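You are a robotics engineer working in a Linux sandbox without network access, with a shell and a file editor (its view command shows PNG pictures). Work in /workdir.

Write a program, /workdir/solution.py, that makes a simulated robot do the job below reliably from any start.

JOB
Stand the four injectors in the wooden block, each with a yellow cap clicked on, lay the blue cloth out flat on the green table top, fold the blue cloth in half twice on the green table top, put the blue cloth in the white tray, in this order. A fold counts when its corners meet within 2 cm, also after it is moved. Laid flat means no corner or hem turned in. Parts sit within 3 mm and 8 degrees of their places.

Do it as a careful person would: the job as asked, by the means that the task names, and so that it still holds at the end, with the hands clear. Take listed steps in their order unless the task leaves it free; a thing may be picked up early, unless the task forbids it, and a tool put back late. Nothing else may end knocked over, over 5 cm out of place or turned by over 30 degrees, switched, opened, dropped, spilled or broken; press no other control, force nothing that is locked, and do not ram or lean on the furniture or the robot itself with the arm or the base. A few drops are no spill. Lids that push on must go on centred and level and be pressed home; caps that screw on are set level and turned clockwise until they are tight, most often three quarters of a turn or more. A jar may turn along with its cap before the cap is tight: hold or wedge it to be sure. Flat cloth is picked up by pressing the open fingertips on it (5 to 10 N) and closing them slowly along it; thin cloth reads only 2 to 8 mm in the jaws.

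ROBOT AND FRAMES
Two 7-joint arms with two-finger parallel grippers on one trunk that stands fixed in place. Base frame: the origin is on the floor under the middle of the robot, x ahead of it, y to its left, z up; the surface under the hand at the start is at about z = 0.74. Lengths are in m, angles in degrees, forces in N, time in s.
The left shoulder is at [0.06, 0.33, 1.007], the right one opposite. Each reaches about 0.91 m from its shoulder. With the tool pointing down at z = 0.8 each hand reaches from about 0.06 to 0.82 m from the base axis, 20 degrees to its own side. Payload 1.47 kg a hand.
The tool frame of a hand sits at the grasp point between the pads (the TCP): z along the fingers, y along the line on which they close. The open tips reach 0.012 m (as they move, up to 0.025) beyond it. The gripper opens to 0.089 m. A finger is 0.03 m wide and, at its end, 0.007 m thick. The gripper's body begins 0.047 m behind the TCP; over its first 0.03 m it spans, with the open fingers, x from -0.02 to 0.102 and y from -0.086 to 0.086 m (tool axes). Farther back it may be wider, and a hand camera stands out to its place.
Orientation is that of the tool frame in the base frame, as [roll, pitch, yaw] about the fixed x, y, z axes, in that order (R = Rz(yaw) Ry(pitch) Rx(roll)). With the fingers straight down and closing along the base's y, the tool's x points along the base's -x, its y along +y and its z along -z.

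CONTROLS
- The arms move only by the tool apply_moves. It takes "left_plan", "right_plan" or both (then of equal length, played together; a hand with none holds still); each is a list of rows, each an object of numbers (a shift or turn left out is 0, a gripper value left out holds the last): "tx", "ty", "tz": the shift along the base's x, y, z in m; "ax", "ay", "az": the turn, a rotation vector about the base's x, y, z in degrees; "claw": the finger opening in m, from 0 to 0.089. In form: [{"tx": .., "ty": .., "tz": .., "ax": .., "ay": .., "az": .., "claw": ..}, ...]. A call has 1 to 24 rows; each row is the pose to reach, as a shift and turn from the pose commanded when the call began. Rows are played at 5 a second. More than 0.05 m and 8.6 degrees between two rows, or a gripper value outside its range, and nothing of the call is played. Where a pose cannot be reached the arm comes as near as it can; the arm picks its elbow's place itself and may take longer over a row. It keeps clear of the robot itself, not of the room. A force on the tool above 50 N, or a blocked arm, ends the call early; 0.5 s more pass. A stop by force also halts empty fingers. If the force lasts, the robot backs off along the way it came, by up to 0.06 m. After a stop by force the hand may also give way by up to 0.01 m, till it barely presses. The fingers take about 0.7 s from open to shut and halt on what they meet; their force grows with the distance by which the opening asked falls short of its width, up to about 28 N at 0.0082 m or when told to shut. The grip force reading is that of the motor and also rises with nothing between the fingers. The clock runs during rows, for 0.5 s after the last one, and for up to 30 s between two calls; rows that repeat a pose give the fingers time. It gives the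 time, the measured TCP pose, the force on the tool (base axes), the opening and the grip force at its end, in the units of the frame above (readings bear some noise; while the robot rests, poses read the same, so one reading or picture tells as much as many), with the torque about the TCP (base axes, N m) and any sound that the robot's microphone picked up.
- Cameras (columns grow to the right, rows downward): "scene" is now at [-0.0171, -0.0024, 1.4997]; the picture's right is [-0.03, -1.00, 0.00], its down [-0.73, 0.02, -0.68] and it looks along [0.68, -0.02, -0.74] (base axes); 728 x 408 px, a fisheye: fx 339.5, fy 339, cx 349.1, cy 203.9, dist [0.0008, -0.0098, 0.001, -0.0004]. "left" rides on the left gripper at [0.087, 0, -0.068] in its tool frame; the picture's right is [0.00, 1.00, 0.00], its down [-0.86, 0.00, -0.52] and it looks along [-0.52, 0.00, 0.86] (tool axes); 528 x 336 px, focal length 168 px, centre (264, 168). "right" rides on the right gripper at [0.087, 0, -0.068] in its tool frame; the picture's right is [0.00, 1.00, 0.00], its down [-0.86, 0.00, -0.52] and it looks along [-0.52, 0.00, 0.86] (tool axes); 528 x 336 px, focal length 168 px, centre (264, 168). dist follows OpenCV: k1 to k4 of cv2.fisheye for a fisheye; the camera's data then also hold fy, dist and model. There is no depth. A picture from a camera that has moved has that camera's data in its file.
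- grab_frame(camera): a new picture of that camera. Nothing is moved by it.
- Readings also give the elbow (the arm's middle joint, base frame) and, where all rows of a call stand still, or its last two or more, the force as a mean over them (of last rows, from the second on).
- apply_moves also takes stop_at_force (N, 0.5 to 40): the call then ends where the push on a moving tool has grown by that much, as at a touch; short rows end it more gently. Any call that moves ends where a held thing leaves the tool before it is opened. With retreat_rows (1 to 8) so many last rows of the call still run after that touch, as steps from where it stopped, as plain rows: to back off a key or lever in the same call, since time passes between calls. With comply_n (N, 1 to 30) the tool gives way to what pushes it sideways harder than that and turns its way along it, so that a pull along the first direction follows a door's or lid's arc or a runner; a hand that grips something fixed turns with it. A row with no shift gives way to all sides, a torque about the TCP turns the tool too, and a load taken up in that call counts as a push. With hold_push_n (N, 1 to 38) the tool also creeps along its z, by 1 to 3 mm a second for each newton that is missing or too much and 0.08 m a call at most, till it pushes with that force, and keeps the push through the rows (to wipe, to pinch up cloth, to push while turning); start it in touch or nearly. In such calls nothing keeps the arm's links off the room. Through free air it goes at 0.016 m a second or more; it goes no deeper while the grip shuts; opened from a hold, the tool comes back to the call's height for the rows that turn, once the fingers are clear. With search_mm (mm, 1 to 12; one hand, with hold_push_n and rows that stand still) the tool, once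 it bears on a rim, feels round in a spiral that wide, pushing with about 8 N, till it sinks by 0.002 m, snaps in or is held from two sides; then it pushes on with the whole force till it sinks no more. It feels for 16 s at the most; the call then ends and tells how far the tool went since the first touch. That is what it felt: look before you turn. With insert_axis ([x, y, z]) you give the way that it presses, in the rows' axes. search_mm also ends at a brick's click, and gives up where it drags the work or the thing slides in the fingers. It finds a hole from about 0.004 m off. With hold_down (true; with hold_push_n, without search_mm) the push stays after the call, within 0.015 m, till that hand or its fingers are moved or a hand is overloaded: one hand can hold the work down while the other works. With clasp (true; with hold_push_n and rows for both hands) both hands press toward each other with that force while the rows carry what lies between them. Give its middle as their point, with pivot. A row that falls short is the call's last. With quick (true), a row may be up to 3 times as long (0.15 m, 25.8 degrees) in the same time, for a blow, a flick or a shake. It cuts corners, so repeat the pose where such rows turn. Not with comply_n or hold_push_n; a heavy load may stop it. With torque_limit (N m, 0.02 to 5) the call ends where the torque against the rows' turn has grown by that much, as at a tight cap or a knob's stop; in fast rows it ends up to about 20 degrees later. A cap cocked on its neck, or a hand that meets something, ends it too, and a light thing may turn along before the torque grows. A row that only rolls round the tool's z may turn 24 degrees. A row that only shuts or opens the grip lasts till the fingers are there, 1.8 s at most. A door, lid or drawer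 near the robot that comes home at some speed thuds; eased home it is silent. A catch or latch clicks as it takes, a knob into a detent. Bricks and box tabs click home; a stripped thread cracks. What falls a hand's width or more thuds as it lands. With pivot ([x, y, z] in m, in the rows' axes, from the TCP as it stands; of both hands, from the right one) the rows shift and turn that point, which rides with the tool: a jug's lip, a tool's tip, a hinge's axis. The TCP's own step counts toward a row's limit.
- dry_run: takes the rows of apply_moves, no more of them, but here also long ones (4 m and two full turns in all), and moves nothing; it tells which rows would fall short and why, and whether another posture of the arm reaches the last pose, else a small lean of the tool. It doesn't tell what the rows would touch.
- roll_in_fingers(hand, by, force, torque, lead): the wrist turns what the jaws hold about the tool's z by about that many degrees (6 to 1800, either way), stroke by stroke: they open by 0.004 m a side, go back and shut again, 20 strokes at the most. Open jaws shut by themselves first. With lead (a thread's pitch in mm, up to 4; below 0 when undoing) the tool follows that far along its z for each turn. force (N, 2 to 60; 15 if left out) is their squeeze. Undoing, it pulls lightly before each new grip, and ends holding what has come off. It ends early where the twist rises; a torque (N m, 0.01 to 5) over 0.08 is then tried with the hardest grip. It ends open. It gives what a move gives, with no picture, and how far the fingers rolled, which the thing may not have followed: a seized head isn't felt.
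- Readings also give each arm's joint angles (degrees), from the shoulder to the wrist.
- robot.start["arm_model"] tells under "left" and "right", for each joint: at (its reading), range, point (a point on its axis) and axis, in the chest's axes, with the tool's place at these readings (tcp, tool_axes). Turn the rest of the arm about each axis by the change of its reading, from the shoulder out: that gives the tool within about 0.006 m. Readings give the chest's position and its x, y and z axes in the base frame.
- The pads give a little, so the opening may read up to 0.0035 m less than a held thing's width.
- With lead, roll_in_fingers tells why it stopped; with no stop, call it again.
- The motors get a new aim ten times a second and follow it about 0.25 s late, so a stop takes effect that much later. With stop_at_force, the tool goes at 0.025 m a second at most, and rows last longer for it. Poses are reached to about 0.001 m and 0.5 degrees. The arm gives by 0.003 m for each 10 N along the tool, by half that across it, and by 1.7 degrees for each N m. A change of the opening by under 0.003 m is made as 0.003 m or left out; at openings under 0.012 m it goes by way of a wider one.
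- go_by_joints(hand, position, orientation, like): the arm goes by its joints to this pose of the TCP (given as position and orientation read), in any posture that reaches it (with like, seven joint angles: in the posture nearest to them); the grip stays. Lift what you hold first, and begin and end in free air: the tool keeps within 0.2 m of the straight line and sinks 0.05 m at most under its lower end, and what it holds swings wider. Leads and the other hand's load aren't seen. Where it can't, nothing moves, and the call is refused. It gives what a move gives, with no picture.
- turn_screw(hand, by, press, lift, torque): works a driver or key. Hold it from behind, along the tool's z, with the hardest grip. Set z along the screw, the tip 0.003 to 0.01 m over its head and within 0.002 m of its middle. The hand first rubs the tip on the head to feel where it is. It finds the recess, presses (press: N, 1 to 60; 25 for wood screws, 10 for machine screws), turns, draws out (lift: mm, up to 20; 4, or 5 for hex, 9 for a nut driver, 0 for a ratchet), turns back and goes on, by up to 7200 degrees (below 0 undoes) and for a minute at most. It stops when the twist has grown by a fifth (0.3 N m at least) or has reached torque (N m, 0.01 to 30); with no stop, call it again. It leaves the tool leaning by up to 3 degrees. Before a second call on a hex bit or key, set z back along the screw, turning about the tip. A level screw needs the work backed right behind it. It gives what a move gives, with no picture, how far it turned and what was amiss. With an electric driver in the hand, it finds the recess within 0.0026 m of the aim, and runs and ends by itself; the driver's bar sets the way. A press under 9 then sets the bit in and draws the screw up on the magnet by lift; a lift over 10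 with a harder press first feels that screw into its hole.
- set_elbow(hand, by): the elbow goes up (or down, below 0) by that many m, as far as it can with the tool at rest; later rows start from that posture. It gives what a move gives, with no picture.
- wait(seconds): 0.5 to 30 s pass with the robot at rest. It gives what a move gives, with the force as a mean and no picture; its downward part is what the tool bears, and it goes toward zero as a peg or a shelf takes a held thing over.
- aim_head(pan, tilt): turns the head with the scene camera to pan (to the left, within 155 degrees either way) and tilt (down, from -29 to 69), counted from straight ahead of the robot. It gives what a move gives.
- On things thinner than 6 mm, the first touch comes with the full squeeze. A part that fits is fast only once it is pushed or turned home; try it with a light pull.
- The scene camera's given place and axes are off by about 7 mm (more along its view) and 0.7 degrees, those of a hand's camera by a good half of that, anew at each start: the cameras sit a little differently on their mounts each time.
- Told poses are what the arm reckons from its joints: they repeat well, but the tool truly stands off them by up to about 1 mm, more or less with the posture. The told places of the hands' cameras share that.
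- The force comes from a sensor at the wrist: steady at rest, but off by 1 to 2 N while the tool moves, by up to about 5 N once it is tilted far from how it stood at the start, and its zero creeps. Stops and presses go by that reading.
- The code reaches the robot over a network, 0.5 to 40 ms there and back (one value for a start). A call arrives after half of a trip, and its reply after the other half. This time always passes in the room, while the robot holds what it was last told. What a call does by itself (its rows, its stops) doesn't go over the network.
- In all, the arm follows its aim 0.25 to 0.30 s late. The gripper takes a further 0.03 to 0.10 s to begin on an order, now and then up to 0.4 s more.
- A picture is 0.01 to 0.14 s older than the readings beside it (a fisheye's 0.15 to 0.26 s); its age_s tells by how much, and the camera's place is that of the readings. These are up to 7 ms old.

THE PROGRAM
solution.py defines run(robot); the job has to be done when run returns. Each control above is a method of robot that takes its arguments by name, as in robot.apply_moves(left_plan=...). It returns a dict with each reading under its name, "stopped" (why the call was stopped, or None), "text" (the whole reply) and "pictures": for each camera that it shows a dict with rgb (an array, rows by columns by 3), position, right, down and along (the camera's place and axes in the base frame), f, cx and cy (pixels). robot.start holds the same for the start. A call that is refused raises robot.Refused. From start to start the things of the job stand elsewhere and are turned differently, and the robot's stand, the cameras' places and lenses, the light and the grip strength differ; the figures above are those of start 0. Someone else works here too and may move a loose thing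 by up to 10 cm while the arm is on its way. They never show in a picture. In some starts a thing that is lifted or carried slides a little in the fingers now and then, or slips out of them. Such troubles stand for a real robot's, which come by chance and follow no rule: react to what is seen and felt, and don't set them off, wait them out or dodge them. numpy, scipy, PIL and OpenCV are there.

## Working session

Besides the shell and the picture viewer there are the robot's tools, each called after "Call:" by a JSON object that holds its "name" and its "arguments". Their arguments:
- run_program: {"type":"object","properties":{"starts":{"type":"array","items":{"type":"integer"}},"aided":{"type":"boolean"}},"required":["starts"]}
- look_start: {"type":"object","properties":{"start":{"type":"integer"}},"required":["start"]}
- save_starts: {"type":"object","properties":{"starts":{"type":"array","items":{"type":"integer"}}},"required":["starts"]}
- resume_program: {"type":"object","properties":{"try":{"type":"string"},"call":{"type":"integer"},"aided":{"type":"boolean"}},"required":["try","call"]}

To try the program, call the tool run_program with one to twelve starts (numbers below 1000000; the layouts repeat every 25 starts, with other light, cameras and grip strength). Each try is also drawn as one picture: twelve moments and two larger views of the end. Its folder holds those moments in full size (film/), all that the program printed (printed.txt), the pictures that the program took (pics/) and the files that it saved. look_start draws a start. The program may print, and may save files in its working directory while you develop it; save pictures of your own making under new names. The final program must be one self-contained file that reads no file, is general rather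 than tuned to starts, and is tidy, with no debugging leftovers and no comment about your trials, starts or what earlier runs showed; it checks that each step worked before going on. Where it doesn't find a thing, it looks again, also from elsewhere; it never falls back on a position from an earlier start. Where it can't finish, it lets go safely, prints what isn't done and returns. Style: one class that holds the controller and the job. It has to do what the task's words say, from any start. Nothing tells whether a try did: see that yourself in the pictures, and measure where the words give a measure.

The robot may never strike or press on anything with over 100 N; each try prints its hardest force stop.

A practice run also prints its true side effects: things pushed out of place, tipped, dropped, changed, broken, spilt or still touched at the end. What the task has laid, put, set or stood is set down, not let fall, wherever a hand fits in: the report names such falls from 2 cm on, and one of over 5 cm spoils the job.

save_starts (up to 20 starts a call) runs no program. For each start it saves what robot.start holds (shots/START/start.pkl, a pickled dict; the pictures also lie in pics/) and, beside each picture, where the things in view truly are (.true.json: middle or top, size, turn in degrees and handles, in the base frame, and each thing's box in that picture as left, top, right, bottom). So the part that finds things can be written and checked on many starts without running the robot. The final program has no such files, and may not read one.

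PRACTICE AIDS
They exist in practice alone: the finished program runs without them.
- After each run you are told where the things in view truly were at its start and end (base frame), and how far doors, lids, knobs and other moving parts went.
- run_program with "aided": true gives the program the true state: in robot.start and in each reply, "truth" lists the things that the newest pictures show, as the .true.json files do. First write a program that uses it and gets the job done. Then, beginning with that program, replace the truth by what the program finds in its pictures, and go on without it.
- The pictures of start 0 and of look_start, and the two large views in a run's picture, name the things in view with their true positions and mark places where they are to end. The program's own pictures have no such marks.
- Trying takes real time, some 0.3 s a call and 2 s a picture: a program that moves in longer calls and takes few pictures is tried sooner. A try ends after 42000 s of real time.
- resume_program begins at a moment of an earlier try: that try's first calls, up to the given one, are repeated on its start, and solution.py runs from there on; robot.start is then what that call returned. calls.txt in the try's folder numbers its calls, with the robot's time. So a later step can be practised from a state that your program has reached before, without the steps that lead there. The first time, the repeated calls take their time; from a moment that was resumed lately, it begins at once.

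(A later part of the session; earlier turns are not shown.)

```bash
cd /workdir && cat dev/14_cloth.py
```

```text
    # ------------------------------------------------------------------ handling the cloth

    def choose_spot(self):
        """The roomiest place near the table's front edge for the cloth to lie flat."""
        scene, board = self.scene, self.scene.boxes["board"]
        grid = level_grid(at(board.top + [0.1, -0.4, 0], scene.table + 0.008), (0.3, 0.4), 0.005)
        views = [self.watch("right", at(board.top + [0.08, side, 0], scene.table + 0.36), grid[20:-20:20, 20:-20:20].reshape(-1, 3), attitude(0, -15))
                 for side in (-0.55, -0.4)]
        taken = ndimage.binary_dilation(evidence(views, "gaudy", grid)[0] > 0.45) & (inside_by(scene.edges, grid) > 0.02)
        taken |= np.min([box_distance(box, grid) for box in scene.boxes.values()], axis=0) < 0.003
        room = ndimage.distance_transform_cdt(~taken, metric="chessboard") * 0.005 - CLOTH / 2
        brink = np.abs(inside_by(scene.edges, grid) - CLOTH / 2 - 0.022)
        score = np.minimum(room, 0.04) - 2 * brink - 0.05 * np.abs(grid[..., 1] - board.top[1] + 0.35)
        self.taken = grid[taken]
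        self.spot = at(grid[np.unravel_index(np.argmax(score), score.shape)], scene.table)
        if DEBUG: print('spot', self.spot - board.top, room.flat[np.argmax(score)])

    def see_cloth(self, hand="right", near=None, sides=(0.06, -0.06), height=0.37, whole=True):
        """Look at the cloth from above, and from other places if it is not all in view."""
        near, cloth = self.spot if near is None else near, None
        for shift in ((0, 0), (0, -0.25), (0.15, 0), (0, 0.15)):
            middle = at((near if cloth is None else cloth.middle) + at(shift, 0) * (cloth is None), self.scene.table)
            targets = middle + lattice((-0.17, 0, 0.17), (-0.22, 0, 0.22), [0])
            views = [self.watch(hand, middle + [0, side, height], targets, attitude(0, -15)) for side in sides]
            cloth = find_cloth(views, self.scene)
            if cloth is not None and (not whole or cloth.whole and apart(cloth.middle, middle) < 0.2):
                break
        if cloth is None:
            raise Trouble("the blue cloth is not to be seen on the table")
        cloth.views = views
        return cloth

    def awkwardness(self, hand, poses, opening):
        """The arm's worst strain at some poses, and much more where the hand lacks room there."""
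        points = placed(gripper_points(opening), poses)
        fingers = gripper_points(opening)[:, 2] > -0.02
        points[:, fingers, 2] = np.maximum(points[:, fingers, 2], self.scene.table + 0.009)
        gap = clearance(obstacles(self.scene), points).min()
        return max(0.9, *(strain(self.posture(hand, *pose)) for pose in poses)) + 500 * max(0.01 - gap, 0)

    def pinch_pose(self, hand, spot, yaw, opening, pitches=range(-32, 25, 8)):
        """How awkward it is to have both open fingertips just above the table at a spot, and the best pose for it."""
        options = []
        for pitch in pitches:
            axes = attitude(yaw, pitch)
            place = at(spot, self.scene.table + 0.006 + 0.012 * abs(axes[2, 0])) - axes[:, 2] * tip_reach(opening)
            options.append((self.awkwardness(hand, [(place, axes), (place + UP * 0.07, axes)], opening) + abs(pitch) / 40, (place, axes)))
        return min(options, key=lambda option: option[0])

    def part_arms(self):
        """Take both hands out to their sides, whichever of them is in the other's way."""
        for hand in ("right", "left", "right"):
            self.park(hand)

    def come_down(self, poses, opening):
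        """Bring the hands to poses just above the cloth, from their own sides if they meet closely; tell whether they got there."""
        spare = max(0.16 - np.ptp([place[1] for place, _ in poses.values()]), 0) / 2 * (len(poses) - 1)
        middle = np.mean([place for place, _ in poses.values()], axis=0)
        above = {hand: self.leaning(hand, place + [0, SIDE[hand] * spare, 0.07] + (place - middle) * 3 * spare, axes) for hand, (place, axes) in poses.items()}
        order = sorted(poses, key=lambda hand: apart(self.position(hand), self.spot))
        for hands in (order, order[::-1]):
            if all(self.travel(hand, above[hand], opening) for hand in hands):
                self.follow({hand: [(place + UP * 0.04, axes)] * bool(spare) + [(place, axes)] for hand, (place, axes) in poses.items()}, step=0.02)
                if all(np.linalg.norm(self.position(hand) - poses[hand][0]) < 0.012 for hand in poses):
                    return True
            self.part_arms()
        return False

    def gather(self, hands, force):
        """Press the open fingertips down, and close them slowly along what they rest on."""
        self.call("apply_moves", **{hand + "_plan": [{}] * 3 for hand in hands}, hold_push_n=force)
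        for _ in range(4):
            openings = [*np.arange(min(map(self.width, hands)) - 0.007, 0.0125, -0.007), 0, 0, 0, 0]
            rows = [{"claw": float(width), "tx": 0.0002 * (-1) ** index} for index, width in enumerate(openings)]
            if not self.call("apply_moves", **{hand + "_plan": rows for hand in hands}, hold_push_n=force)["stopped"]:
                break

    def pinch(self, spots, opening=0.046, force=9, tries=3, thickest=0.0095):
        """Press the open fingertips on the cloth and close them along it; spots gives each hand its place and yaw."""
        hands = list(spots)
        for wider, aside in ((0, 0), (0.007, 0.003), (0.014, -0.003))[:tries]:
            options = {hand: self.pinch_pose(hand, spot + heading(yaw + 90) * aside, yaw, opening + wider, *pitches)
                       for hand, (spot, yaw, *pitches) in spots.items() if hand in hands}
            if max(cost for cost, _ in options.values()) > 4 or not self.come_down({hand: options[hand][1] for hand in hands}, opening + wider):
                return False
            self.gather(hands, force)
            self.follow({hand: [self.position(hand) + UP * 0.012] for hand in hands}, step=0.01)
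            if DEBUG: print('  #%d pinch' % self.n, {hand: ((self.tips(hand) - self.spot).round(3), round(spots[hand][1]), self.width(hand)) for hand in hands})
            hands = [hand for hand in hands if not 0.0015 < self.width(hand) < thickest]
            if not hands:
                return True
            self.let_go(*hands)
        return False

    def tips(self, hand):
        """Where the shut fingertips are."""
        return self.position(hand) + TIP * self.axes(hand)[:, 2]

    def has_cloth(self, *hands):
        return all(0.0008 < self.width(hand) < 0.02 for hand in hands)

    def pinch_tip(self, hand, tip, inward, goal, depth=0.031):
        """The spot for a ridge along the middle of a tip, with the yaw from which its heading turns best to the goal."""
        spot, turn = tip + inward * depth, wrap(goal - bearing(inward))
        azimuth = self.azimuth(hand, spot)
        turn += azimuth - self.azimuth(hand, self.spot)
        self.facing[hand] = min((0, 180), key=lambda flip: max(abs(wrap(bearing(inward) + flip - azimuth) + part * turn) for part in (0, 1)))
        return {hand: (spot, bearing(inward) + self.facing[hand])}

    def carry(self, paths, headings, step=0.03, roll=0.0, slant=0.0):
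        """Lead the fingertips through their points, the held cloth turned to these headings as far as the wrists allow."""
        poses = {}
        for hand, path in paths.items():
            axes, azimuth = self.axes(hand), self.azimuth(hand, self.position(hand))
            yaw = azimuth + wrap(bearing(axes[:, 0] + np.cross(axes[:, 1], -UP)) - azimuth)
            yaw += wrap(headings[hand] + self.facing[hand] - yaw)
            yaws = [np.clip(yaw, *(self.azimuth(hand, point) + np.array([-155, 155]))) for point in path]
            poses[hand] = [self.leaning(hand, point, trailing(yaw, roll, slant), TIP) for point, yaw in zip(path, yaws)]
        self.follow(poses, step=step)
        return self.has_cloth(*paths)

    def lift(self, hands, by):
        self.follow({hand: [self.leaning(hand, self.tips(hand) + by, self.axes(hand), TIP)] for hand in hands}, step=0.02)

    def let_go(self, *hands, opening=0.03):
        self.grip(hands, opening)
        backs = {hand: self.position(hand) - self.axes(hand)[:, 2] * 0.045 for hand in hands}
        self.follow({hand: [back, back + UP * 0.05] for hand, back in backs.items()}, step=0.02)

    def release(self):
        """Bring the cloth down well within the table, if a hand still has it, and let go."""
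        hands = [hand for hand in HANDS if self.has_cloth(hand)]
        for hand in set(HANDS) - set(hands):
            self.park(hand)
        if hands and max(self.tips(hand)[2] for hand in hands) > self.scene.table + 0.03:
            middle = np.mean([self.tips(hand) for hand in hands], axis=0)
            ways = at(self.spot + [0.03, -0.03, 0], middle[2]) - middle, self.spot + [0.03, -0.03, 0.025] - middle
            self.follow({hand: [self.position(hand) + way for way in ways] for hand in hands}, step=0.03)
        if hands:
            self.let_go(*hands)
        if "left" in hands:
            self.park("left")

    def tighten(self, most):
        """Draw the hands apart until the cloth between them is taut; give half their distance."""
        way = unit(self.position("left") - self.position("right"))
        self.call("wait", seconds=0.5)
        rest = (self.force("right") - self.force("left")) @ way / 2
        while True:
            half = np.linalg.norm(self.tips("left") - self.tips("right")) / 2
            pull = (self.force("right") - self.force("left")) @ way / 2 - rest
            if DEBUG: print('   taut %.4f %.2f' % (half, pull), self.width("left"), self.width("right"))
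            if pull > 0.8 or half > most or not self.has_cloth(*HANDS):
                return half
            if not self.follow({hand: [self.position(hand) + way * SIDE[hand] * 0.003] for hand in HANDS}):
                return half

    def clear_until(self, start, end):
        """The farthest point on the way from start to end that leaves room for the fingers."""
        points = start + np.linspace(0, 1, 41)[:, None] * (end - start)
        room = np.minimum(np.linalg.norm(points[:, None, :2] - self.taken[:, :2], axis=2).min(axis=1) - 0.03, inside_by(self.scene.edges, points) - 0.012)
        blocked = np.flatnonzero(room < min(room[0], 0))
        return points[blocked[0] - 1] if len(blocked) else end

    def stroke_poses(self, hand, start, end, way, lean):
        """The poses with the shut fingertips just above the ends of a stroke, broadside to a direction and leaning that way."""
        options = []
        for shorter, side, tilt in product((0, 0.02, 0.04, 0.06), (90, -90), (lean, lean - 15, lean - 30)):
            axes = spin(np.cross(UP, [max(way[0], 0), way[1], 0]) * np.radians(tilt)) @ attitude(bearing(way) + side)
            poses = [self.leaning(hand, at(spot, self.scene.table + 0.009), axes, TIP) for spot in (start - way * shorter, end)]
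            twist = abs(wrap(bearing(way) + side - self.azimuth(hand, start)))
            options.append((self.awkwardness(hand, poses, 0.0) + 40 * shorter + (lean - tilt) / 40 + twist / 400, poses))
        return min(options, key=lambda option: option[0])[1]

    def sweep(self, paths, force=7):
        """Press the shut fingertips on the cloth at the first poses of their paths, and draw them along the others."""
        if not self.come_down({hand: path[0] for hand, path in paths.items()}, 0.0):
            return
        self.call("apply_moves", **{hand + "_plan": [{}] * 3 for hand in paths}, hold_push_n=force)
        self.follow({hand: [(place + UP * (self.position(hand) - path[0][0]), axes) for place, axes in path[1:]] for hand, path in paths.items()},
                    step=0.015, hold_push_n=force, stop_at_force=18)
        if DEBUG: print('  #%d drag' % self.n, *[(hand[0], ((paths[hand][0][0] - self.spot)[:2] * 1000).round(), ((self.tips(hand) - self.spot) * 1000).round(), self.force(hand).round()) for hand in paths], self.state["stopped"] or '')
        self.lift(paths, UP * 0.07)

    def drag(self, strokes):
        """Draw the cloth along in straight strokes; strokes gives each hand its start and end."""
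        middle, paths = np.mean([start for start, _ in strokes.values()], axis=0), {}
        for hand, (start, end) in strokes.items():
            way, lean = (start - middle, 12) if len(strokes) > 1 else (end - start, 0)
            paths[hand] = self.stroke_poses(hand, start, self.clear_until(start, end), unit(at(way, 0)), lean)
        self.sweep(paths)

    def rim_spot(self, cloth, way):
        """A place on the table just within the cloth's rim, as far out in a direction as there is one."""
        outline = cloth.outline[inside_by(self.scene.edges, cloth.outline) > 0]
        offsets = outline - cloth.middle
        rim = outline[np.argmax(offsets @ way - 0.3 * np.abs(offsets @ np.cross(UP, way)))]
        return rim + inward_from(cloth, rim) * 0.02

    def fetch(self, cloth):
        """Drag the cloth by its rim across its spot."""
        way = unit(at(self.spot + [0.04, 0, 0] - cloth.middle, 0))
        self.drag({"right": (self.rim_spot(cloth, heading(bearing(way) + 20)), self.spot + [0.04, 0, 0] + way * 0.09)})

    def pull_out(self, cloth, direction, other=None):
        """Draw two places of the cloth's rim, opposite ones if no other is named, toward where they belong when it lies flat."""
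        ways = dict(zip(HANDS, (heading(direction), heading(direction + 180 if other is None else other))))
        self.drag({hand: (self.rim_spot(cloth, way), self.spot + way * (CLOTH / 2 - 0.012) / np.abs(way).max()) for hand, way in ways.items()})

    def take_edge(self, cloth, edge):
        """Pinch the two corners at the ends of an edge."""
        spots = {}
        for hand, tip in zip(HANDS, edge):
            spots.update(self.pinch_tip(hand, tip, inward_from(cloth, tip), -SIDE[hand] * 135))
        return self.pinch(spots)

    def carry_edge(self, middles, half, turn=0.0):
        """Lead the middle of the edge that the hands hold through these points, turned so far from lying across."""
        return self.carry({hand: [middle + heading(turn + 90) * SIDE[hand] * half for middle in middles] for hand in HANDS},
                          {hand: turn - SIDE[hand] * 135 for hand in HANDS})

    def lay_flat(self):
        """Let the cloth hang from two corners in front of the table, and draw it on over the edge, which combs it out."""
        left, right = map(self.tips, HANDS)
        half, turn = min(apart(left, right) / 2 - 0.005, 0.118), wrap(bearing(left - right) - 90)
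        middle, brink = at((left + right) / 2, self.spot[2]), self.spot - [inside_by(self.scene.edges, self.spot), 0, 0]
        self.lift(HANDS, UP * 0.04)
        for part in (0.0, 0.33, 0.67, 1.0):
            if not self.carry_edge([middle + (self.spot - middle) * part + UP * (0.15 + 0.18 * part)], half, turn * (1 - part)):
                return False
        half = self.tighten(0.15)
        path = [(-0.035, 0.33), (-0.035, 0.14), (0.04, 0.07), (0.14, 0.03), (0.25, 0.012)]
        return self.carry_edge([brink + [x, 0, z] for x, z in path] + [self.spot + [0.135, 0, 0.005]], half)

    def shake_out(self, cloth):
        """Let the cloth hang from one corner, so that its folds fall open, and draw it on to the table again."""
        tip = min(cloth.corners, key=lambda corner: corner[0] + corner[1])
        if self.pinch(self.pinch_tip("right", tip, inward_from(cloth, tip), 90), 0.04, 5):
            path = [(0, -0.08, 0.2), (0, 0.08, 0.46), (0, 0.08, 0.4), (0.02, -0.05, 0.15), (0.03, -0.2, 0.02)]
            self.carry({"right": [self.spot + point for point in path]}, {"right": 90})

    def turn_cloth(self, cloth, way):
        """Turn the cloth on the table by a quarter, to the left (1) or to the right (-1)."""
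        paths = {}
        for hand in HANDS:
            paths[hand] = [self.leaning(hand, at(middle + heading(90 + turn) * SIDE[hand] * 0.15, self.scene.table + 0.009),
                                        attitude(self.azimuth(hand, self.spot) + turn), TIP)
                           for middle, turn in zip(np.linspace(cloth.middle, self.spot, 7), np.linspace(-45, 45, 7) * way)]
        self.sweep(paths)

    def wipe_hem(self, cloth):
        """Slide the cloth's near side out over the table's edge and back, which turns out a hem that lies under it."""
        starts = cloth.middle + (edge_of(cloth, -1) - cloth.middle) * [0.55, 0.7, 0]
        self.drag({hand: (start, start - [0.1, 0, 0]) for hand, start in zip(HANDS, starts)})
        self.release()
        self.pull_out(self.see_cloth(), 45, -45)

    def spread_cloth(self, folded):
        """Pull the cloth out, comb it over the table's edge, wipe out its hems and square it up, until it lies flat at its spot."""
        squares, pulls, combs, wipes, diagonal, way = 0, 0, 0, 0, 0, 0
        targets = self.spot + np.array([heading(angle) for angle in (-135, -45, 45, 135)]) * CLOTH / np.sqrt(2)
        for step in range(80):
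            cloth = self.see_cloth()
            misses = np.linalg.norm(cloth.corners - targets, axis=1)
            edge = next((edge for edge in whole_edges(cloth) if abs(edge.turn) < 105), None)
            if DEBUG: print('  flat %.4f' % unflatness(cloth), (misses * 1000).round(), edge and (round(edge.cost, 1), round(edge.turn)))
            if unflatness(cloth) < 0.0055 + 0.001 * squares + 0.0005 * combs and misses.max() < 0.025:
                return cloth
            if apart(cloth.middle, self.spot) > 0.14:
                self.fetch(cloth)
            elif folded or pulls > 7:
                self.shake_out(cloth)
                folded, pulls = False, 0
            elif cloth.share > (0.8 if squares < 2 else 0.92) and misses.max() < 0.08 and squares < 4:
                diagonal = 1 - diagonal if squares else np.argmax(misses[:2] + misses[2:])
                self.pull_out(cloth, 45 + 90 * diagonal)
                squares += 1
            elif combs and not pulls and wipes < 4 and cloth.share > 0.75 and unflatness(cloth) < 0.05:
                way = way or np.sign(np.argmax(np.linalg.norm(cloth.corners - cloth.frame, axis=1)) - 1.5)
                self.turn_cloth(cloth, way)
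                self.release()
                self.wipe_hem(self.see_cloth())
                squares, wipes = 1, wipes + 1
            elif edge and (pulls >= 4 or cloth.share > 0.7) and edge.cost < 2.2 + 0.1 * pulls ** 2 and self.take_edge(cloth, edge.ends):
                self.lay_flat()
                squares, pulls, combs, wipes, way = 0, 0, combs + 1, 0, 0
            else:
                self.release()
                self.pull_out(cloth, (25, 160, 70, 115)[step % 4])
                pulls += 1
            self.release()
        raise Trouble("the blue cloth does not come to lie flat")
```

```bash
cd /workdir && cat dev/old15d.txt && cat dev/e21.py && cat dev/e32.py && cat b.sh dev/build.py
```

```text
    # ------------------------------------------------------------------ folding the cloth

    def first_fold(self, cloth):
        """Lift the cloth by the middles of two sides and draw it down doubled, with the crease ahead."""
        end = self.spot + [0.015, 0, 0]
        left, right = (edge_of(cloth, 1) + edge_of(cloth, -1)) / 2
        along = unit(right - left)
        self.facing, headings = dict.fromkeys(HANDS, 0), dict.fromkeys(HANDS, -90)
        if not self.pinch({"left": (left + along * 0.018, bearing(along)), "right": (right - along * 0.018, bearing(along))}):
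            return False
        half = apart(*map(self.tips, HANDS)) / 2
        self.lift(HANDS, UP * 0.08)
        brink = -inside_by(self.scene.edges, end)
        path = [(brink - 0.03, 0.19), (brink - 0.03, 0.1), (-0.1, 0.065), (-0.04, 0.025), (0, 0.011)]
        if not self.carry({hand: [end + [x, SIDE[hand] * half, z] for x, z in path] for hand in HANDS}, headings, 0.025, -22):
            return False
        self.let_go(*HANDS, opening=0.022)
        return True

    def pull_straight(self):
        """Draw the ridges of a pinch out of both layers of the doubled cloth."""
        for way in (1, -1):
            cloth = self.see_cloth()
            ends, opposite = edge_of(cloth, way), edge_of(cloth, -way)
            spots = ends + (opposite - ends) * 0.15
            along = unit(spots[0] - spots[1])
            self.drag({hand: (spot - SIDE[hand] * along * 0.045, spot - SIDE[hand] * along * 0.01) for hand, spot in zip(HANDS, spots)})
            self.release()

    def trail(self, stops, yaw):
        """The left hand's poses with a crease in its fingertips, at places that each come with a roll."""
        return [self.leaning("left", place, trailing(yaw, -roll), TIP, 40) for place, roll in stops]

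    def second_fold(self, cloth):
        """Lift the doubled cloth by its middle and draw it down doubled again, with the crease to the left."""
        corners, ends = edge_of(cloth, -1), edge_of(cloth, 1)
        across = unit(corners[0] - corners[1] + ends[0] - ends[1])
        middle = (1 - self.v["part"]) * corners.mean(axis=0) + self.v["part"] * ends.mean(axis=0) - across * 0.001
        if not self.pinch({"left": (middle, bearing(across) - 90, (0, -6, 6))}, 0.068, tries=1) or self.width("left") < 0.003:
            return False
        end = self.spot + [np.clip(0.48 - self.spot[0], -0.06, 0.03), 0.03, 0]
        path = self.v["path"]
        self.lift(["left"], UP * 0.14)
        self.follow({"left": self.trail([(end + [0, y, z], roll) for y, z, roll in path[:1]], 0)}, step=0.025)
        self.cl("hang2", "left")
        self.follow({"left": self.trail([(end + [0, y, z], roll) for y, z, roll in path[1:]], 0)}, step=0.025)
        self.cl("laid", "left")
        if self.v["anti"] is not None:
            self.follow({"left": self.trail([(end + [0, -self.v["back"], self.v["low"]], -self.v["anti"])], 0)})
            self.cl("bent", "left")
        self.let_go("left", opening=self.v["wide"])
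        return True

    def skimming(self, spot, axes, opening):
        """The pose with the tip of the lower finger just above the table at a spot."""
        tip = axes @ [0, np.sign(-axes[2, 1]) * (opening / 2 + 0.007), tip_reach(opening)]
        return at(spot, self.scene.table + self.v["skim"] + 0.012 * abs(axes[2, 0])) - tip, axes

    def tray_poses(self, turn, short):
        """The poses that draw the cloth by its crease over the tray's rim and lay it in, turned and short of the middle by so much."""
        tray = self.scene.boxes["tray"]
        middle = at(tray.top, self.scene.table) - tray.turn[:, 0] * short
        path = (-0.19, 0.05, 0), (-0.08, 0.06, 0), (0.03, 0.045, 1), (0.075, 0.034, 1), (0.068, 0.017, 1)
        return self.trail([(middle + heading(tray.yaw + 90 + turn * part) * ahead + UP * height, 35) for ahead, height, part in path], tray.yaw + turn)

    def take_crease(self, cloth):
        """Pin all layers with one fingertip behind the crease, and sweep the crease up against it with the other."""
        yaw = wrap(bearing(cloth.frame[1] - cloth.frame[0]), 90)
        along, outward = heading(yaw), heading(yaw + 90)
        offsets = cloth.outline - cloth.middle
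        reach = offsets[np.abs(offsets @ along) < 0.02] @ outward
        pin = at(cloth.middle + outward * (reach.min() + self.v["pin"]), self.scene.table + 0.016)
        opening = reach.max() - reach.min() - self.v["pin"] + 0.014

        def pose(width):
            axes = trailing(yaw, -np.degrees(self.v["drop"] / (width + 0.012)))
            return pin - axes @ [0, width / 2, tip_reach(width)], axes

        self.come_down({"left": pose(opening)}, opening)
        self.call("apply_moves", left_plan=[{}] * 3, hold_push_n=self.v["force"])
        self.cl("pinned", "left")
        rows = []
        for width in [*np.arange(opening - 0.005, 0.0125, -0.005), 0, 0, 0, 0]:
            (place, axes), (start, turned) = pose(max(width, 0.009)), pose(opening)
            rows.append(dict(zip(("tx", "ty", "ax", "ay", "az", "claw"), map(float, np.r_[
                (place - start)[:2] * self.v["still"], Rotation.from_matrix(axes @ turned.T).as_rotvec(degrees=True), width]))))
        for part in (rows[:5], rows[5:]):
            self.call("apply_moves", left_plan=part, hold_push_n=self.v["force"])
            for row in rows[5:]:
                row.update({key: row[key] - rows[4][key] for key in row if key != "claw"})
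            self.cl("shut", "left")
        return yaw
def variant(i): return dict(under=0.01,force=9,opening=0.068,aside=0)
def run(robot):
    j=Dbg(robot); j.limit=900; t0=time.time(); j.v=variant(START)
    try:
        j.set_up(); j.scene.heaps=[]; j.park('left'); j.choose_spot()
        j.scene.things=[make_thing('injector',h+UP*0.005,UP,(n,i)) for n in ('block','rack') for i,h in enumerate(holes_of(j.scene.boxes[n]))]
        c=j.spread_cloth(False)
        j.first_fold(c); j.release()
        for k in range(3):
            c=j.see_cloth(); print('mis1',misfold(c,(CLOTH/2,CLOTH)))
            e=j.second_fold(c); j.release()
            if e is not None: break
            j.pull_straight()
        j.e=e; c=j.see_cloth(); o=(c.outline-e.middle)@spin([0,0,np.radians(e.turn)]); print('mis2 %.3f'%misfold(c,(CLOTH/2,CLOTH/2)),*(np.r_[o.min(0)[:2],o.max(0)[:2]]*1000).round().astype(int))
        out=heading(e.turn-135); closeup(j,c.outline[np.argmax(c.outline@out)],out); j.cl('fold','right')
        j.park('right')
        j.put_in_tray(c,e.turn); t=j.scene.boxes['tray']; c=j.see_cloth('left',t.top,(0,),0.25,False); o=(c.outline-t.top)@t.turn; print('tray',*(np.r_[o.min(0)[:2],o.max(0)[:2]]*1000).round().astype(int)); j.cl('end','left')
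        print('DONE',j.n,j.state['clock'],time.time()-t0)
    except Exception:
        import traceback; print(traceback.format_exc())
FROM={126:('041',176),152:('051',241),157:('051',277),151:('051',409)}
def from_outline(o):
    c=Record(outline=o,middle=o.mean(0)); box=cv2.boxPoints(cv2.minAreaRect(o[:,:2].astype(np.float32)))
    c.frame=np.array(sorted((at(k,o[0,2]) for k in box),key=lambda k:bearing(k-c.middle))); sides=[unit(b-a) for a,b in zip(c.frame,np.roll(c.frame,-1,axis=0))]
    c.corners=np.array([o[np.argmax(o@(a-b))] for a,b in zip(np.roll(sides,1,axis=0),sides)]); return c
def run(robot):
    j=Dbg(robot); j.load('%s_start%d/st%d'%(FROM[START][0],START,FROM[START][1])); j.scene.views=[]; j.save=lambda:0
    N=int(os.getcwd().split('/')[-1].split('_')[0]); v=eval(open('/workdir/q.txt').read()).get(N,{}); print('>',v)
    j.v=v=dict(dict(anti=None,back=0.004,low=0.009,wide=0.024,under=0.012,skim=0.001,part=0.5,roll=48,still=0,path=[(-0.25, 0.146, 0), (-0.25, 0.133, 0), (-0.17, 0.101, 22), (-0.125, 0.071, 36), (-0.08, 0.027, 45), (-0.045, 0.012, 45), (0.01, 0.009, 45)]),**v)
    try:
        cloth=from_outline(j.outline); j.pic('right'); K=np.array(j.true('blue cloth')[0]['own_corners']); o=np.argsort(-K[:,1]); order=sorted(o[:2],key=lambda i:-K[i,2])+sorted(o[2:],key=lambda i:K[i,2])
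        I=lambda v:'(%s)'%','.join('%d'%round(x*1000) for x in v)
        def cl(tag,cam):
            j.pic(cam); t=j.true('blue cloth')[0]; K=np.array(t['own_corners'])[order]; R=(K-at(K[3],.74))
            print('>',tag,'S%.0f'%(spread(K)*1000),*map(I,R),I(K[3]-j.spot),j.width('left'),t['top_z'],t['lies_open'])
        j.cl=cl; j.park('right')
        j.second_fold(cloth); j.park('left'); c=j.see_cloth(); cl('fold','right'); j.park('right')
        j.put_in_tray(c); t=j.scene.boxes['tray']; c=j.see_cloth('left',t.top,(0,),0.25,False); o=(c.outline-t.top)@t.turn; print('> tray',*(np.r_[o.min(0)[:2],o.max(0)[:2]]*1000).round().astype(int)); cl('end','left')
    except Exception:
        import traceback; print('>',traceback.format_exc())
#!/bin/bash
cd /workdir; (cat dev/ecommon.py; echo; cat "$@") > /tmp/x.py; python3 dev/build.py /tmp/x.py; python3 -m py_compile solution.py
import sys,glob
parts=sorted(glob.glob('/workdir/dev/[0-9][0-9]_*.py'))
s=''.join(open(p).read() for p in parts)
if len(sys.argv)>1:
    s=s.replace('\ndef run(robot):','\ndef run_final(robot):')
    s+='\n'+open('/workdir/dev/dbg.py').read()+'\n'+open(sys.argv[1]).read()
open('/workdir/solution.py','w').write(s)
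open('/workdir/dev/built.py','w').write(s)
```

```bash
cd /workdir && cat dev/00_head.py dev/06_cloth.py dev/10_motion.py dev/ecommon.py dev/dbg.py
```

```text
"""Stand four capped injectors in the block, then spread, fold and put away the blue cloth."""
from functools import lru_cache
from itertools import combinations, permutations, product
from types import SimpleNamespace as Record

import cv2
import numpy as np
from scipy import ndimage
from scipy.optimize import least_squares, minimize
from scipy.spatial.transform import Rotation

HANDS = ("left", "right")
OTHER = {"left": "right", "right": "left"}
SIDE = {"left": 1.0, "right": -1.0}
UP = np.array([0.0, 0.0, 1.0])
DOWN = np.diag([1.0, -1.0, -1.0])
OPEN = 0.089
TIP = 0.025
CLOTH = 0.31
ROOMY, TIGHT = 0.0028, 0.001
CAMERA_AT = np.array([0.087, 0.0, -0.068])
CAMERA_AXES = np.array([[0.0, 1.0, 0.0], [-0.8557, 0.0, -0.5175], [-0.5175, 0.0, 0.8557]]).T
TABLE_COLOUR = np.array([86, 110, 90], np.float32)


class Trouble(Exception):
    """A step could not be done."""


# ---------------------------------------------------------------------- geometry

def unit(v):
    v = np.asarray(v, float)
    return v / max(np.linalg.norm(v), 1e-12)


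def apart(a, b):
    """The level distance between two places."""
    return float(np.hypot(a[0] - b[0], a[1] - b[1]))


def heading(degrees):
    return np.array([np.cos(np.radians(degrees)), np.sin(np.radians(degrees)), 0.0])


def bearing(v):
    return float(np.degrees(np.arctan2(v[1], v[0])))


def wrap(degrees, period=360.0):
    return (degrees + period / 2) % period - period / 2


def at(xy, z):
    return np.array([xy[0], xy[1], z], float)


def spin(vector):
    """The rotation matrix of a rotation vector in radians."""
    return cv2.Rodrigues(np.asarray(vector, float))[0]


def attitude(yaw, pitch=0.0, roll=0.0):
    """Tool axes, counted from fingers down and camera ahead; a pitch below 0 points the fingers ahead."""
    return Rotation.from_euler("ZYX", [yaw, pitch, roll], degrees=True).as_matrix() @ DOWN


def trailing(yaw, roll, slant=0.0):
    """Tool axes rolled to let a cloth trail from the fingers, which slant toward the camera within the cloth's plane."""
    return Rotation.from_euler("ZXY", [yaw, roll, -slant], degrees=True).as_matrix() @ DOWN


def tip_reach(opening):
    """How far the fingertips stand beyond the TCP at this opening."""
    return -0.030 + np.sqrt(0.055 ** 2 - (opening / 2 - 0.009) ** 2)


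def arm_chain(model, joints):
    """The tool's place and axes in the chest's frame, the Jacobian and the joints' places, at these joint angles."""
    turn, shift, points, axes = np.eye(3), np.zeros(3), [], []
    for point, axis, change in zip(model.point, model.axis, np.radians(joints - model.at)):
        points.append(turn @ point + shift)
        axes.append(turn @ axis)
        turn = turn @ spin(axis * change)
        shift = points[-1] - turn @ point
    place = turn @ model.tcp + shift
    return place, turn @ model.tool_axes.T, np.hstack([np.cross(axes, place - points), axes]).T, points


def strain(joints):
    """0 for a posture at ease, 1 and more near a joint's end, full stretch or the straight wrist."""
    if joints is None:
        return np.inf
    return max(0.0, (-joints[1] - 30) / 35, (joints[3] - 130) / 30, (75 - joints[3]) / 35,
               (abs(joints[4]) - 60) / 60, (50 - joints[5]) / 30, (joints[5] - 125) / 30,
               (abs(joints[6]) - 125) / 40)


def within_reach(joints, elbow=58):
    return joints is not None and elbow < joints[3] < 164


# ---------------------------------------------------------------------- the cloth's outline

def find_cloth(views, scene, beyond=0.015):
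    """The patch of the table that all views show blue: its points, outline and share of the whole cloth."""
    step = 0.002
    grid = level_grid(at(scene.boxes["board"].top + [0.15, -0.38, 0], scene.table + 0.003), (0.4, 0.56), step)
    shown, count = np.ones(grid.shape[:2]), np.zeros(grid.shape[:2])
    for view in views:
        pixels = project(view, grid)
        seen = sample(view.free, pixels) > 0.99
        shown, count = np.where(seen, np.minimum(shown, sample(view.maps["cloth"], pixels)), shown), count + seen
    mask = (shown > 0.5) & (count > 0) & (inside_by(scene.edges, grid) > -beyond) & (box_distance(scene.boxes["basket"], grid) > 0.03)
    labels, _ = ndimage.label(ndimage.binary_opening(mask))
    sizes = np.bincount(labels.ravel())[1:]
    if not len(sizes) or sizes.max() * step ** 2 < 0.04 * CLOTH ** 2:
        return None
    mask = ndimage.binary_fill_holes(labels == 1 + np.argmax(sizes))
    columns, rows = max(cv2.findContours(mask.astype(np.uint8), cv2.RETR_EXTERNAL, cv2.CHAIN_APPROX_NONE)[0], key=len)[:, 0].T
    cloth = Record(points=grid[mask], outline=grid[rows, columns], share=mask.sum() * (step / CLOTH) ** 2,
                   whole=count[ndimage.binary_dilation(mask, iterations=2)].min() > 0)
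    cloth.middle = cloth.points.mean(axis=0)
    box = cv2.boxPoints(cv2.minAreaRect(cloth.outline[:, :2].astype(np.float32)))
    cloth.frame = np.array(sorted((at(corner, grid[0, 0, 2]) for corner in box), key=lambda corner: bearing(corner - cloth.middle)))
    sides = [unit(b - a) for a, b in zip(cloth.frame, np.roll(cloth.frame, -1, axis=0))]
    cloth.corners = np.array([cloth.outline[np.argmax(cloth.outline @ (before - after))] for before, after in zip(np.roll(sides, 1, axis=0), sides)])
    return cloth


def inward_from(cloth, tip, reach=0.06):
    """The direction from a tip of the outline into the cloth."""
    return unit(cloth.points[np.linalg.norm(cloth.points - tip, axis=1) < reach].mean(axis=0) - tip)


def edge_of(cloth, way):
    """The two far (1) or near (-1) corners, the left one first."""
    corners = cloth.corners[np.argsort(-way * cloth.corners[:, 0])[:2]]
    return corners[np.argsort(-corners[:, 1])]


def right_end(cloth):
    """The near corner of a strip's right end, and the heading of that end."""
    near, far = (cloth.outline[np.argmax(cloth.outline @ heading(angle))] for angle in (-135, -50))
    return near, bearing(far - near)


def sharp_tips(cloth):
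    """The tips of the outline, clockwise, each with the angle that the cloth fills around it."""
    outline = cloth.outline[::2]
    distances = np.linalg.norm(outline[:, None, :2] - cloth.points[::3, :2], axis=2)
    area = 3 * cloth.share * CLOTH ** 2 / len(cloth.points)
    angles = np.mean([(distances < reach).sum(axis=1) * area / (np.pi * reach ** 2) * 360 for reach in (0.025, 0.05)], axis=0)
    near = np.linalg.norm(outline[:, None] - outline, axis=2) < 0.03
    tips = [(outline[index], angles[index]) for index in range(len(outline))
            if angles[index] < 145 and index == np.argmin(np.where(near[index], angles, 360))]
    return sorted(tips, key=lambda tip: -bearing(tip[0] - cloth.middle))


def whole_edges(cloth):
    """Pairs of tips that may be the ends of one side, each with a cost; the left end first, as seen from the cloth."""
    edges = []
    for (left, left_angle), (right, right_angle) in permutations(sharp_tips(cloth), 2):
        outward = np.cross(UP, unit(right - left))
        beyond = ((cloth.points - left) @ outward > 0.01).mean()
        cost = abs(apart(left, right) - CLOTH) / 0.02 + (abs(left_angle - 100) + abs(right_angle - 100)) / 20 + beyond / 0.04
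        edges.append(Record(ends=(left, right), turn=bearing(outward), cost=cost))
    return sorted(edges, key=lambda edge: edge.cost)


def unflatness(cloth):
    """How far the outline falls short of the whole square: at its corners, in its size, or on average along two sides."""
    sizes = np.linalg.norm(cloth.frame[:2] - cloth.frame[1:3], axis=1)
    missing = sizes.prod() - cloth.share * CLOTH ** 2
    return max(np.linalg.norm(cloth.corners - cloth.frame, axis=1).max(), CLOTH + 0.003 - sizes.min(), missing / (2 * CLOTH))


def misfold(cloth, size):
    """How far the sides of the outline differ from those of a cloth folded to this depth and width."""
    sides = [np.linalg.norm(corners - np.roll(corners, -1, axis=0), axis=1).reshape(2, 2) for corners in (cloth.corners, cloth.frame)]
    return np.abs(np.vstack(sides) - size - 0.003).max()

class Job:
    """The controller of the two arms, and the job that they do."""

    def __init__(self, robot):
        self.robot = robot
        self.state = robot.start
        self.models = {hand: Record(**{key: np.array(value, float) for key, value in robot.start["arm_model"][hand].items()})
                       for hand in HANDS}
        self.chest = np.array(robot.start["chest position"], float)
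        self.mounts = {hand: np.zeros(6) for hand in HANDS}
        self.gains = {hand: np.ones(3, np.float32) for hand in HANDS}
        self.scene = Record(table=0.74, boxes={}, things=[], heaps=[], edges=None, area=None)
        self.heard = ""
        self.least_room = ROOMY
        self.failed = []
        self.doubted = []
        self.slid = {}
        self.clicked = set()
        self.spot = None
        self.facing = {}
        self.tries = 0

    # ------------------------------------------------------------------ readings

    def call(self, name, **arguments):
        reply = getattr(self.robot, name)(**arguments)
        if "left_position" in reply:
            self.state = reply
        self.heard += "".join(line for line in reply["text"].splitlines() if line.startswith("heard"))
        return reply

    def position(self, hand):
        return np.array(self.state[hand + "_position"], float)

    def axes(self, hand):
        return Rotation.from_euler("xyz", self.state[hand + "_orientation"], degrees=True).as_matrix()

    def joints(self, hand):
        return np.array(self.state[hand + "_joint angles"], float)

    def width(self, hand):
        return self.state[hand + "_gripper_width"]

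    def force(self, hand):
        return np.array(self.state[hand + "_force"], float)

    # ------------------------------------------------------------------ postures

    def azimuth(self, hand, place):
        """The direction from the hand's shoulder to a place."""
        return bearing(np.asarray(place) - self.chest - self.models[hand].point[0])

    def posture(self, hand, place, axes, near=None):
        """The joint angles of the plain elbow-up posture for a pose, or None; near is a posture to go on from."""
        if near is None:
            swing = self.azimuth(hand, place - 0.2 * axes[:, 2])
            twist = wrap(bearing(axes[:, 0] + np.cross(axes[:, 1], -UP)) - swing)
            joints = np.array([-SIDE[hand] * swing, 0.0, 0.0, 110.0, 0.0, 70.0, SIDE[hand] * twist])
        else:
            joints = np.array(near, float)
        moving = [0, 1, 3, 4, 5, 6]
        for _ in range(30):
            reached, turned, jacobian, _ = arm_chain(self.models[hand], joints)
            miss = np.r_[place - self.chest - reached, cv2.Rodrigues(axes @ turned.T)[0][:, 0]]
            if np.abs(miss).max() < 0.001:
                if near is None:
                    joints[6] = wrap(joints[6])
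                return joints
            part = jacobian[:, moving]
            change = np.degrees(np.linalg.solve(part.T @ part + 1e-4 * np.eye(6), part.T @ miss))
            joints[moving] += change * min(1.0, 20.0 / np.abs(change).max())
        return None

    def path_strain(self, hand, poses):
        """The worst strain of the arm along a path of poses."""
        joints, worst = None, 0.0
        for place, axes in self.between(poses, 0.06, 20.0):
            joints = self.posture(hand, place, axes, joints)
            if joints is not None and place is poses[0][0] and apart(place, self.position(hand)) < 0.002:
                joints[6] = self.joints(hand)[6] + wrap(joints[6] - self.joints(hand)[6])
            worst = max(worst, strain(joints))
            if worst > 2:
                break
        return worst

    def arm_gap(self, postures):
        """The least distance between the middle lines of the two forearms and wrists."""
        lines = [arm_chain(self.models[hand], joints)[3][3:] for hand, joints in postures.items()]
        first, second = (np.linspace(line[:-1], line[1:], 12).reshape(-1, 3) for line in lines)
        return np.linalg.norm(first[:, None] - second, axis=2).min()

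    def leaning(self, hand, place, axes, beyond=0.0, elbow=58):
        """The pose with the TCP, or a point beyond it, at a place, leaning out or in only as much as the reach demands."""
        across = heading(self.azimuth(hand, place) - 90)
        for lean in range(0, 76, 4) if apart(place, self.chest + self.models[hand].point[0]) > 0.4 else range(0, -62, -4):
            turned = spin(across * np.radians(lean)) @ axes
            if within_reach(self.posture(hand, place - beyond * turned[:, 2], turned), elbow):
                break
        return place - beyond * turned[:, 2], turned

    # ------------------------------------------------------------------ moving

    @staticmethod
    def steps(start, end, step, turn):
        angle = Rotation.from_matrix(end[1] @ start[1].T).magnitude()
        return max(int(np.ceil(max(np.linalg.norm(end[0] - start[0]) / step, np.degrees(angle) / turn) - 1e-6)), 1)

    @staticmethod
    def leg(start, end, count):
        vector = Rotation.from_matrix(end[1] @ start[1].T).as_rotvec()
        return [(start[0] + (end[0] - start[0]) * part, spin(vector * part) @ start[1])
                for part in np.arange(1, count + 1) / count]

    def between(self, poses, step, turn):
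        """The poses along a path, no farther apart than a step and a turn."""
        return poses[:1] + [pose for start, end in zip(poses, poses[1:])
                            for pose in self.leg(start, end, self.steps(start, end, step, turn))]

    def pose(self, hand):
        return self.position(hand), self.axes(hand)

    def follow(self, paths, step=0.04, claws=None, **options):
        """Lead the hands together through their waypoints, each a pose or a place; tell whether they got there."""
        while True:
            ends, tracks = {hand: self.pose(hand) for hand in paths}, {hand: [] for hand in paths}
            for points in zip(*paths.values()):
                starts = ends
                ends = {hand: (np.asarray(point[0], float), point[1]) if isinstance(point, tuple)
                        else (np.asarray(point, float), starts[hand][1]) for hand, point in zip(paths, points)}
                count = max(self.steps(starts[hand], ends[hand], step, 7.5) for hand in paths)
                for hand in paths:
                    tracks[hand] += self.leg(starts[hand], ends[hand], count)
            plans = {}
            for hand, track in tracks.items():
                place, axes = self.pose(hand)
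                rows = [dict(zip(("tx", "ty", "tz", "ax", "ay", "az"), map(float, np.r_[
                    goal - place, Rotation.from_matrix(turned @ axes.T).as_rotvec(degrees=True)]))) for goal, turned in track[:22]]
                if claws and hand in claws:
                    rows = [dict(row, claw=float(claws[hand])) for row in rows]
                plans[hand + "_plan"] = rows + rows[-1:] * (2 if len(track) <= 22 else 0)
            if self.call("apply_moves", **plans, **options)["stopped"]:
                return False
            missed = max(np.linalg.norm(self.position(hand) - track[:22][-1][0]) for hand, track in tracks.items())
            paths = {hand: track[22:] for hand, track in tracks.items()}
            if missed > 0.04 or not any(paths.values()):
                return missed < 0.005

    def move(self, hand, place, axes=None, claw=None, **options):
        goal = (place, self.axes(hand) if axes is None else axes)
        return self.follow({hand: [goal]}, claws=None if claw is None else {hand: claw}, **options)

    def shift(self, hand, by, **options):
        return self.move(hand, self.position(hand) + by, **options)

    def grip(self, hands, opening):
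        hands = [hands] if isinstance(hands, str) else hands
        self.call("apply_moves", **{hand + "_plan": [{"claw": float(opening)}] for hand in hands})

    def swing(self, hand, place, axes):
        """Go by the joints, through free air, to a pose in the plain posture."""
        joints = self.posture(hand, np.asarray(place, float), axes)
        if joints is None:
            raise Trouble(f"the {hand} hand cannot reach where it has to go")
        self.call("go_by_joints", hand=hand, position=[float(v) for v in place], like=[float(v) for v in joints],
                  orientation=[float(v) for v in Rotation.from_matrix(axes).as_euler("xyz", degrees=True)])

    def raise_elbow(self, hand):
        """The elbow sags outward as the arm works, which costs reach; put it back on top."""
        if abs(np.prod(np.sin(np.radians(self.joints(hand)[1:3])))) > 0.35:
            self.call("set_elbow", hand=hand, by=0.3)

    def route(self, room, body, poses, low):
        """A path raised to pass over all that lies below it: on one level, or low, with the lie of the land."""
        steps = self.between(poses, 0.012, 7.0)
        places, heights = np.array([place for place, _ in steps]), np.zeros(len(steps))
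        ends = places[[0, -1], 2]
        points = placed(body, [(at(place, 0), axes) for place, axes in steps])
        for level in np.arange(ends.min() + 0.25, ends.min() - 0.001, -0.01):
            unknown = heights == 0
            if unknown.any():
                heights[unknown] = np.where(clearance(room, points[unknown] + UP * level) < 0.012, level + 0.01, 0)
        heights = ndimage.maximum_filter1d(np.maximum(heights, ends.min()), 3)
        if not low:
            return [(at(place, max(place[2], heights.max())), axes) for place, axes in poses]
        heights[[0, -1]] = np.maximum(heights[[0, -1]], ends)
        order = np.arange(len(steps))
        heights = (heights - 0.012 * np.abs(order[:, None] - order)).max(axis=1)
        return [(at(place, height), axes) for (place, axes), height in zip(steps, heights)]

    def travel(self, hand, goal, opening=None, held=None):
        """Take a hand to a pose by a way that is clear and easy on the arm; what it holds goes low and slowly."""
        start, room = self.pose(hand), obstacles(self.scene, *([held.thing] if held else []))
        widths = np.linspace(self.width(hand), self.width(hand) if opening is None else opening, 3)
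        body = np.vstack([gripper_points(width) for width in set(widths.round(3))] + ([held.skin] if held else []))
        middle, options = (start[0] + goal[0]) / 2, []
        for twist in (None, 0, 60, -60, 110, -110):
            midway = [] if twist is None else [self.leaning(hand, middle, attitude(self.azimuth(hand, middle) + twist))]
            way = self.route(room, body, [start, *midway, goal], held)
            options.append((self.path_strain(hand, [start, *way, goal]), way))
            if options[-1][0] < 1.05:
                break
        worst, way = min(options, key=lambda option: option[0])
        tight = clearance(room, placed(body, [start, goal])) < 0.012
        if tight[0]:
            self.move(hand, *way[0], step=0.015, stop_at_force=15)
        self.raise_elbow(hand)
        high = max(goal[0][2], self.scene.table + 0.24)
        if worst > 0.2 + max(1.4, *(strain(self.posture(hand, *end)) for end in (start, goal))):
            self.move(hand, *self.leaning(hand, at(start[0], max(start[0][2], high)), start[1]))
            self.swing(hand, *self.leaning(hand, at(goal[0], high), goal[1]))
            way = way[-1:]
        way = way if held else [pose for pose in way for _ in range(2)]
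        arrived = self.follow({hand: way + ([] if tight[1] else [goal])}, step=0.018 if held else 0.04,
                              claws=None if opening is None else {hand: opening})
        self.raise_elbow(hand)
        return self.move(hand, *goal, step=0.015, stop_at_force=8) if arrived and tight[1] else arrived
import time, pickle, builtins, os
np.set_printoptions(precision=4,suppress=True,linewidth=200,legacy='1.25')
_log=open('log.txt','w')
def print(*a,**k): builtins.print(*a,file=_log,flush=True,**k)
START=int(os.getcwd().split('start')[-1]) if 'start' in os.getcwd() else 0
DEBUG=1
class Dbg(Job):
    truth=None; n=0; limit=900; dumps=0
    def call(s,name,**k):
        s.n+=1
        if s.n>s.limit: raise RuntimeError('call limit')
        o=Job.call(s,name,**k)
        if o.get('truth'):
            s.truth=o['truth']
            for t in s.truth: s.seen[t['name'],tuple(t.get('centre',()))]=t
        if o.get('stopped') and not k.get('stop_at_force'): print('  #%d STOP'%s.n,name,o['stopped'])
        for line in o['text'].split('\n'):
            if line.strip() and line!='taken' and not line.startswith(('stopped in','left_','right_','clock','chest','head pan','left joints','right joints','truth','stops so far','hardest press')): print('  #%d TEXT'%s.n,line[:300])
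        return o
    def follow(s,paths,**k):
        ok=Job.follow(s,paths,**k)
        if not ok and not s.state.get('stopped') and max(np.linalg.norm(s.position(h)-(p[-1][0] if isinstance(p[-1],tuple) else p[-1])) for h,p in paths.items())>0.012:
            for h in paths: print('  #%d SHORT'%s.n,h,paths[h][-1][0],s.position(h),s.joints(h))
        return ok
    def true(s,n): return [t for t in (s.truth or s.robot.start.get('truth') or []) if t['name']==n]
    def survey(s):
        Job.survey(s); sc=s.scene; b=sc.boxes['board'].top
        T=[t for t in s.seen.values()] if s.truth else []
        I=lambda v:'(%s)'%','.join('%d'%round(x) for x in v)
        out=[]
        for t in sc.things:
            if t.seat[0]=='loose':
                e=''
                c=[x for x in T if t.kind in x['name'] and 'board' not in x['name']]
                if c:
                    x=min(c,key=lambda x:np.linalg.norm(t.place-x['centre'])); d=np.linalg.norm(t.place-x['centre'])
                    if 0.03>d>0.0045: e+='!err%d'%(d*1000)
                    if abs(np.degrees(np.arccos(np.clip(t.axis[2],-1,1)))-x['tilt'])>12 and d<0.03: e+='!tilt%d'%x['tilt']
                out.append(t.kind[0]+I((t.place-b)*1000)+('^' if t.axis[2]>.9 else 'v' if t.axis[2]<-.9 else '%d'%bearing(t.axis))+e)
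        print('#%d S%d blk%s%.0f'%(s.n,len(sc.views),I((sc.boxes['block'].top-b)[:2]*1000),sc.boxes['block'].yaw),''.join(t.kind[0]+t.seat[0][0]+str(t.seat[1]) for t in sc.things if t.seat[0]!='loose'),*out)
        if s.dumps<getattr(s,'maxdumps',0) or len(sc.things)!=8 and s.dumps<3:
            s.dumps+=1; pickle.dump(dict(pics=[v.picture for v in sc.views],mount=s.mounts['left'],gain=s.gains['left'],truth=T,boxes=sc.boxes,edges=sc.edges,area=sc.area,heaps=sc.heaps,things=sc.things),open('survey%d.pkl'%s.n,'wb'))
        s.seen={}; s.save()
    def save(s):
        sc=Record(**{k:v for k,v in vars(s.scene).items() if k!='views'})
        pickle.dump(dict({k:v for k,v in vars(s).items() if k not in ('robot','state','scene','seen','truth','n','limit','cloth')},scene=sc),open('st%d.pkl'%s.n,'wb'))
    def load(s,f): vars(s).update(pickle.load(open('/workdir/runs/'+f+'.pkl','rb')))
    def take(s,p):
        A=lambda m:'(%d,%d,%d)'%tuple(Rotation.from_matrix(m@DOWN).as_euler('ZYX',degrees=True).round()); I=lambda v:'(%s)'%','.join('%d'%round(x*1000) for x in v); b=s.scene.boxes['board'].top
        print('  #%d TAKE'%s.n,p.thing.kind[0]+I(p.thing.place-b),'c%.1f'%p.cost,A(p.axes),'->',A(p.axes_there),I(p.goal.place-b),'E'*p.hold.endwise,I([p.hold.along,p.hold.local[0],p.hold.opening]))
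        return Job.take(s,p)
    seen={}
    def pic(s,c): return s.call('grab_frame',camera=c)['pictures'][c]
    def see_cloth(s,*a,**k):
        c=Job.see_cloth(s,*a,**k); t=s.true('blue cloth'); I=lambda v:'(%s)'%','.join('%d'%round(x*1000) for x in v)
        print('#%d %.0fs CLOTH %.3f'%(s.n,s.state['clock'],c.share),*([t[0]['lies_open'],t[0]['top_z']]+[I(k-s.spot) for k in t[0]['own_corners']] if t else []))
        g=level_grid(s.spot,(0.25,0.3),0.002); im=from_above(c.views[-1],g)[0].clip(0,255).astype(np.uint8).copy(); P=lambda p:tuple(int(x) for x in ((np.array(p)-g[0,0])[1::-1]/0.002).round())
        for k,a in sharp_tips(c): cv2.circle(im,P(k),2,(255,255,0) if a<120 else (0,0,0),1)
        for k in (t[0]['own_corners'] if t else []): cv2.circle(im,P(k),1,(255,0,0),-1)
        cv2.imwrite('c%04d.png'%s.n,im[::-1,::-1,::-1]); s.outline=c.outline; s.save()
        return c
    def cl(s,tag='',cam='scene'):
        s.pic(cam)
        for c in s.true('blue cloth'):
            print('#%d %.0f %s'%(s.n,s.state['clock'],tag),*['(%s)'%','.join('%d'%round(x*1000) for x in k-s.spot) for k in c['own_corners']],'w',s.width('left'),s.width('right'))
            return np.array(c['own_corners'])
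def spread(k): return max(np.linalg.norm(a-b) for a in k for b in k)
def polar(j,tag,out,hand='right'):
    j.pic(hand); K=np.array(j.true('blue cloth')[0]['own_corners']); R=K-K.mean(0)
    print('#%d %s S%.0f lat'%(j.n,tag,spread(K)*1000),*(R@np.cross(UP,out)*1000).round().astype(int),'rad',*(R@out*1000).round().astype(int),'z',*((K[:,2]-.74)*1000).round().astype(int),'at',*((K.mean(0)-j.spot)[:2]*1000).round().astype(int)); return K
def closeup(j,tip,out,hand='right',name=None):
    v=j.watch(hand,at(tip,tip[2]+0.12),tip+lattice((-.04,.04),(-.04,.04),[0]),attitude(bearing(-out),-15))
    g=tip+(level_grid(np.zeros(3),0.06,0.0005))@spin([0,0,np.radians(bearing(-out))]).T-out*0.02
    im=from_above(v,g)[0]; cv2.imwrite('k%04d.png'%j.n,np.clip(im*(130/np.percentile(im,70)),0,255).astype(np.uint8)[::-1,::-1,::-1])
```

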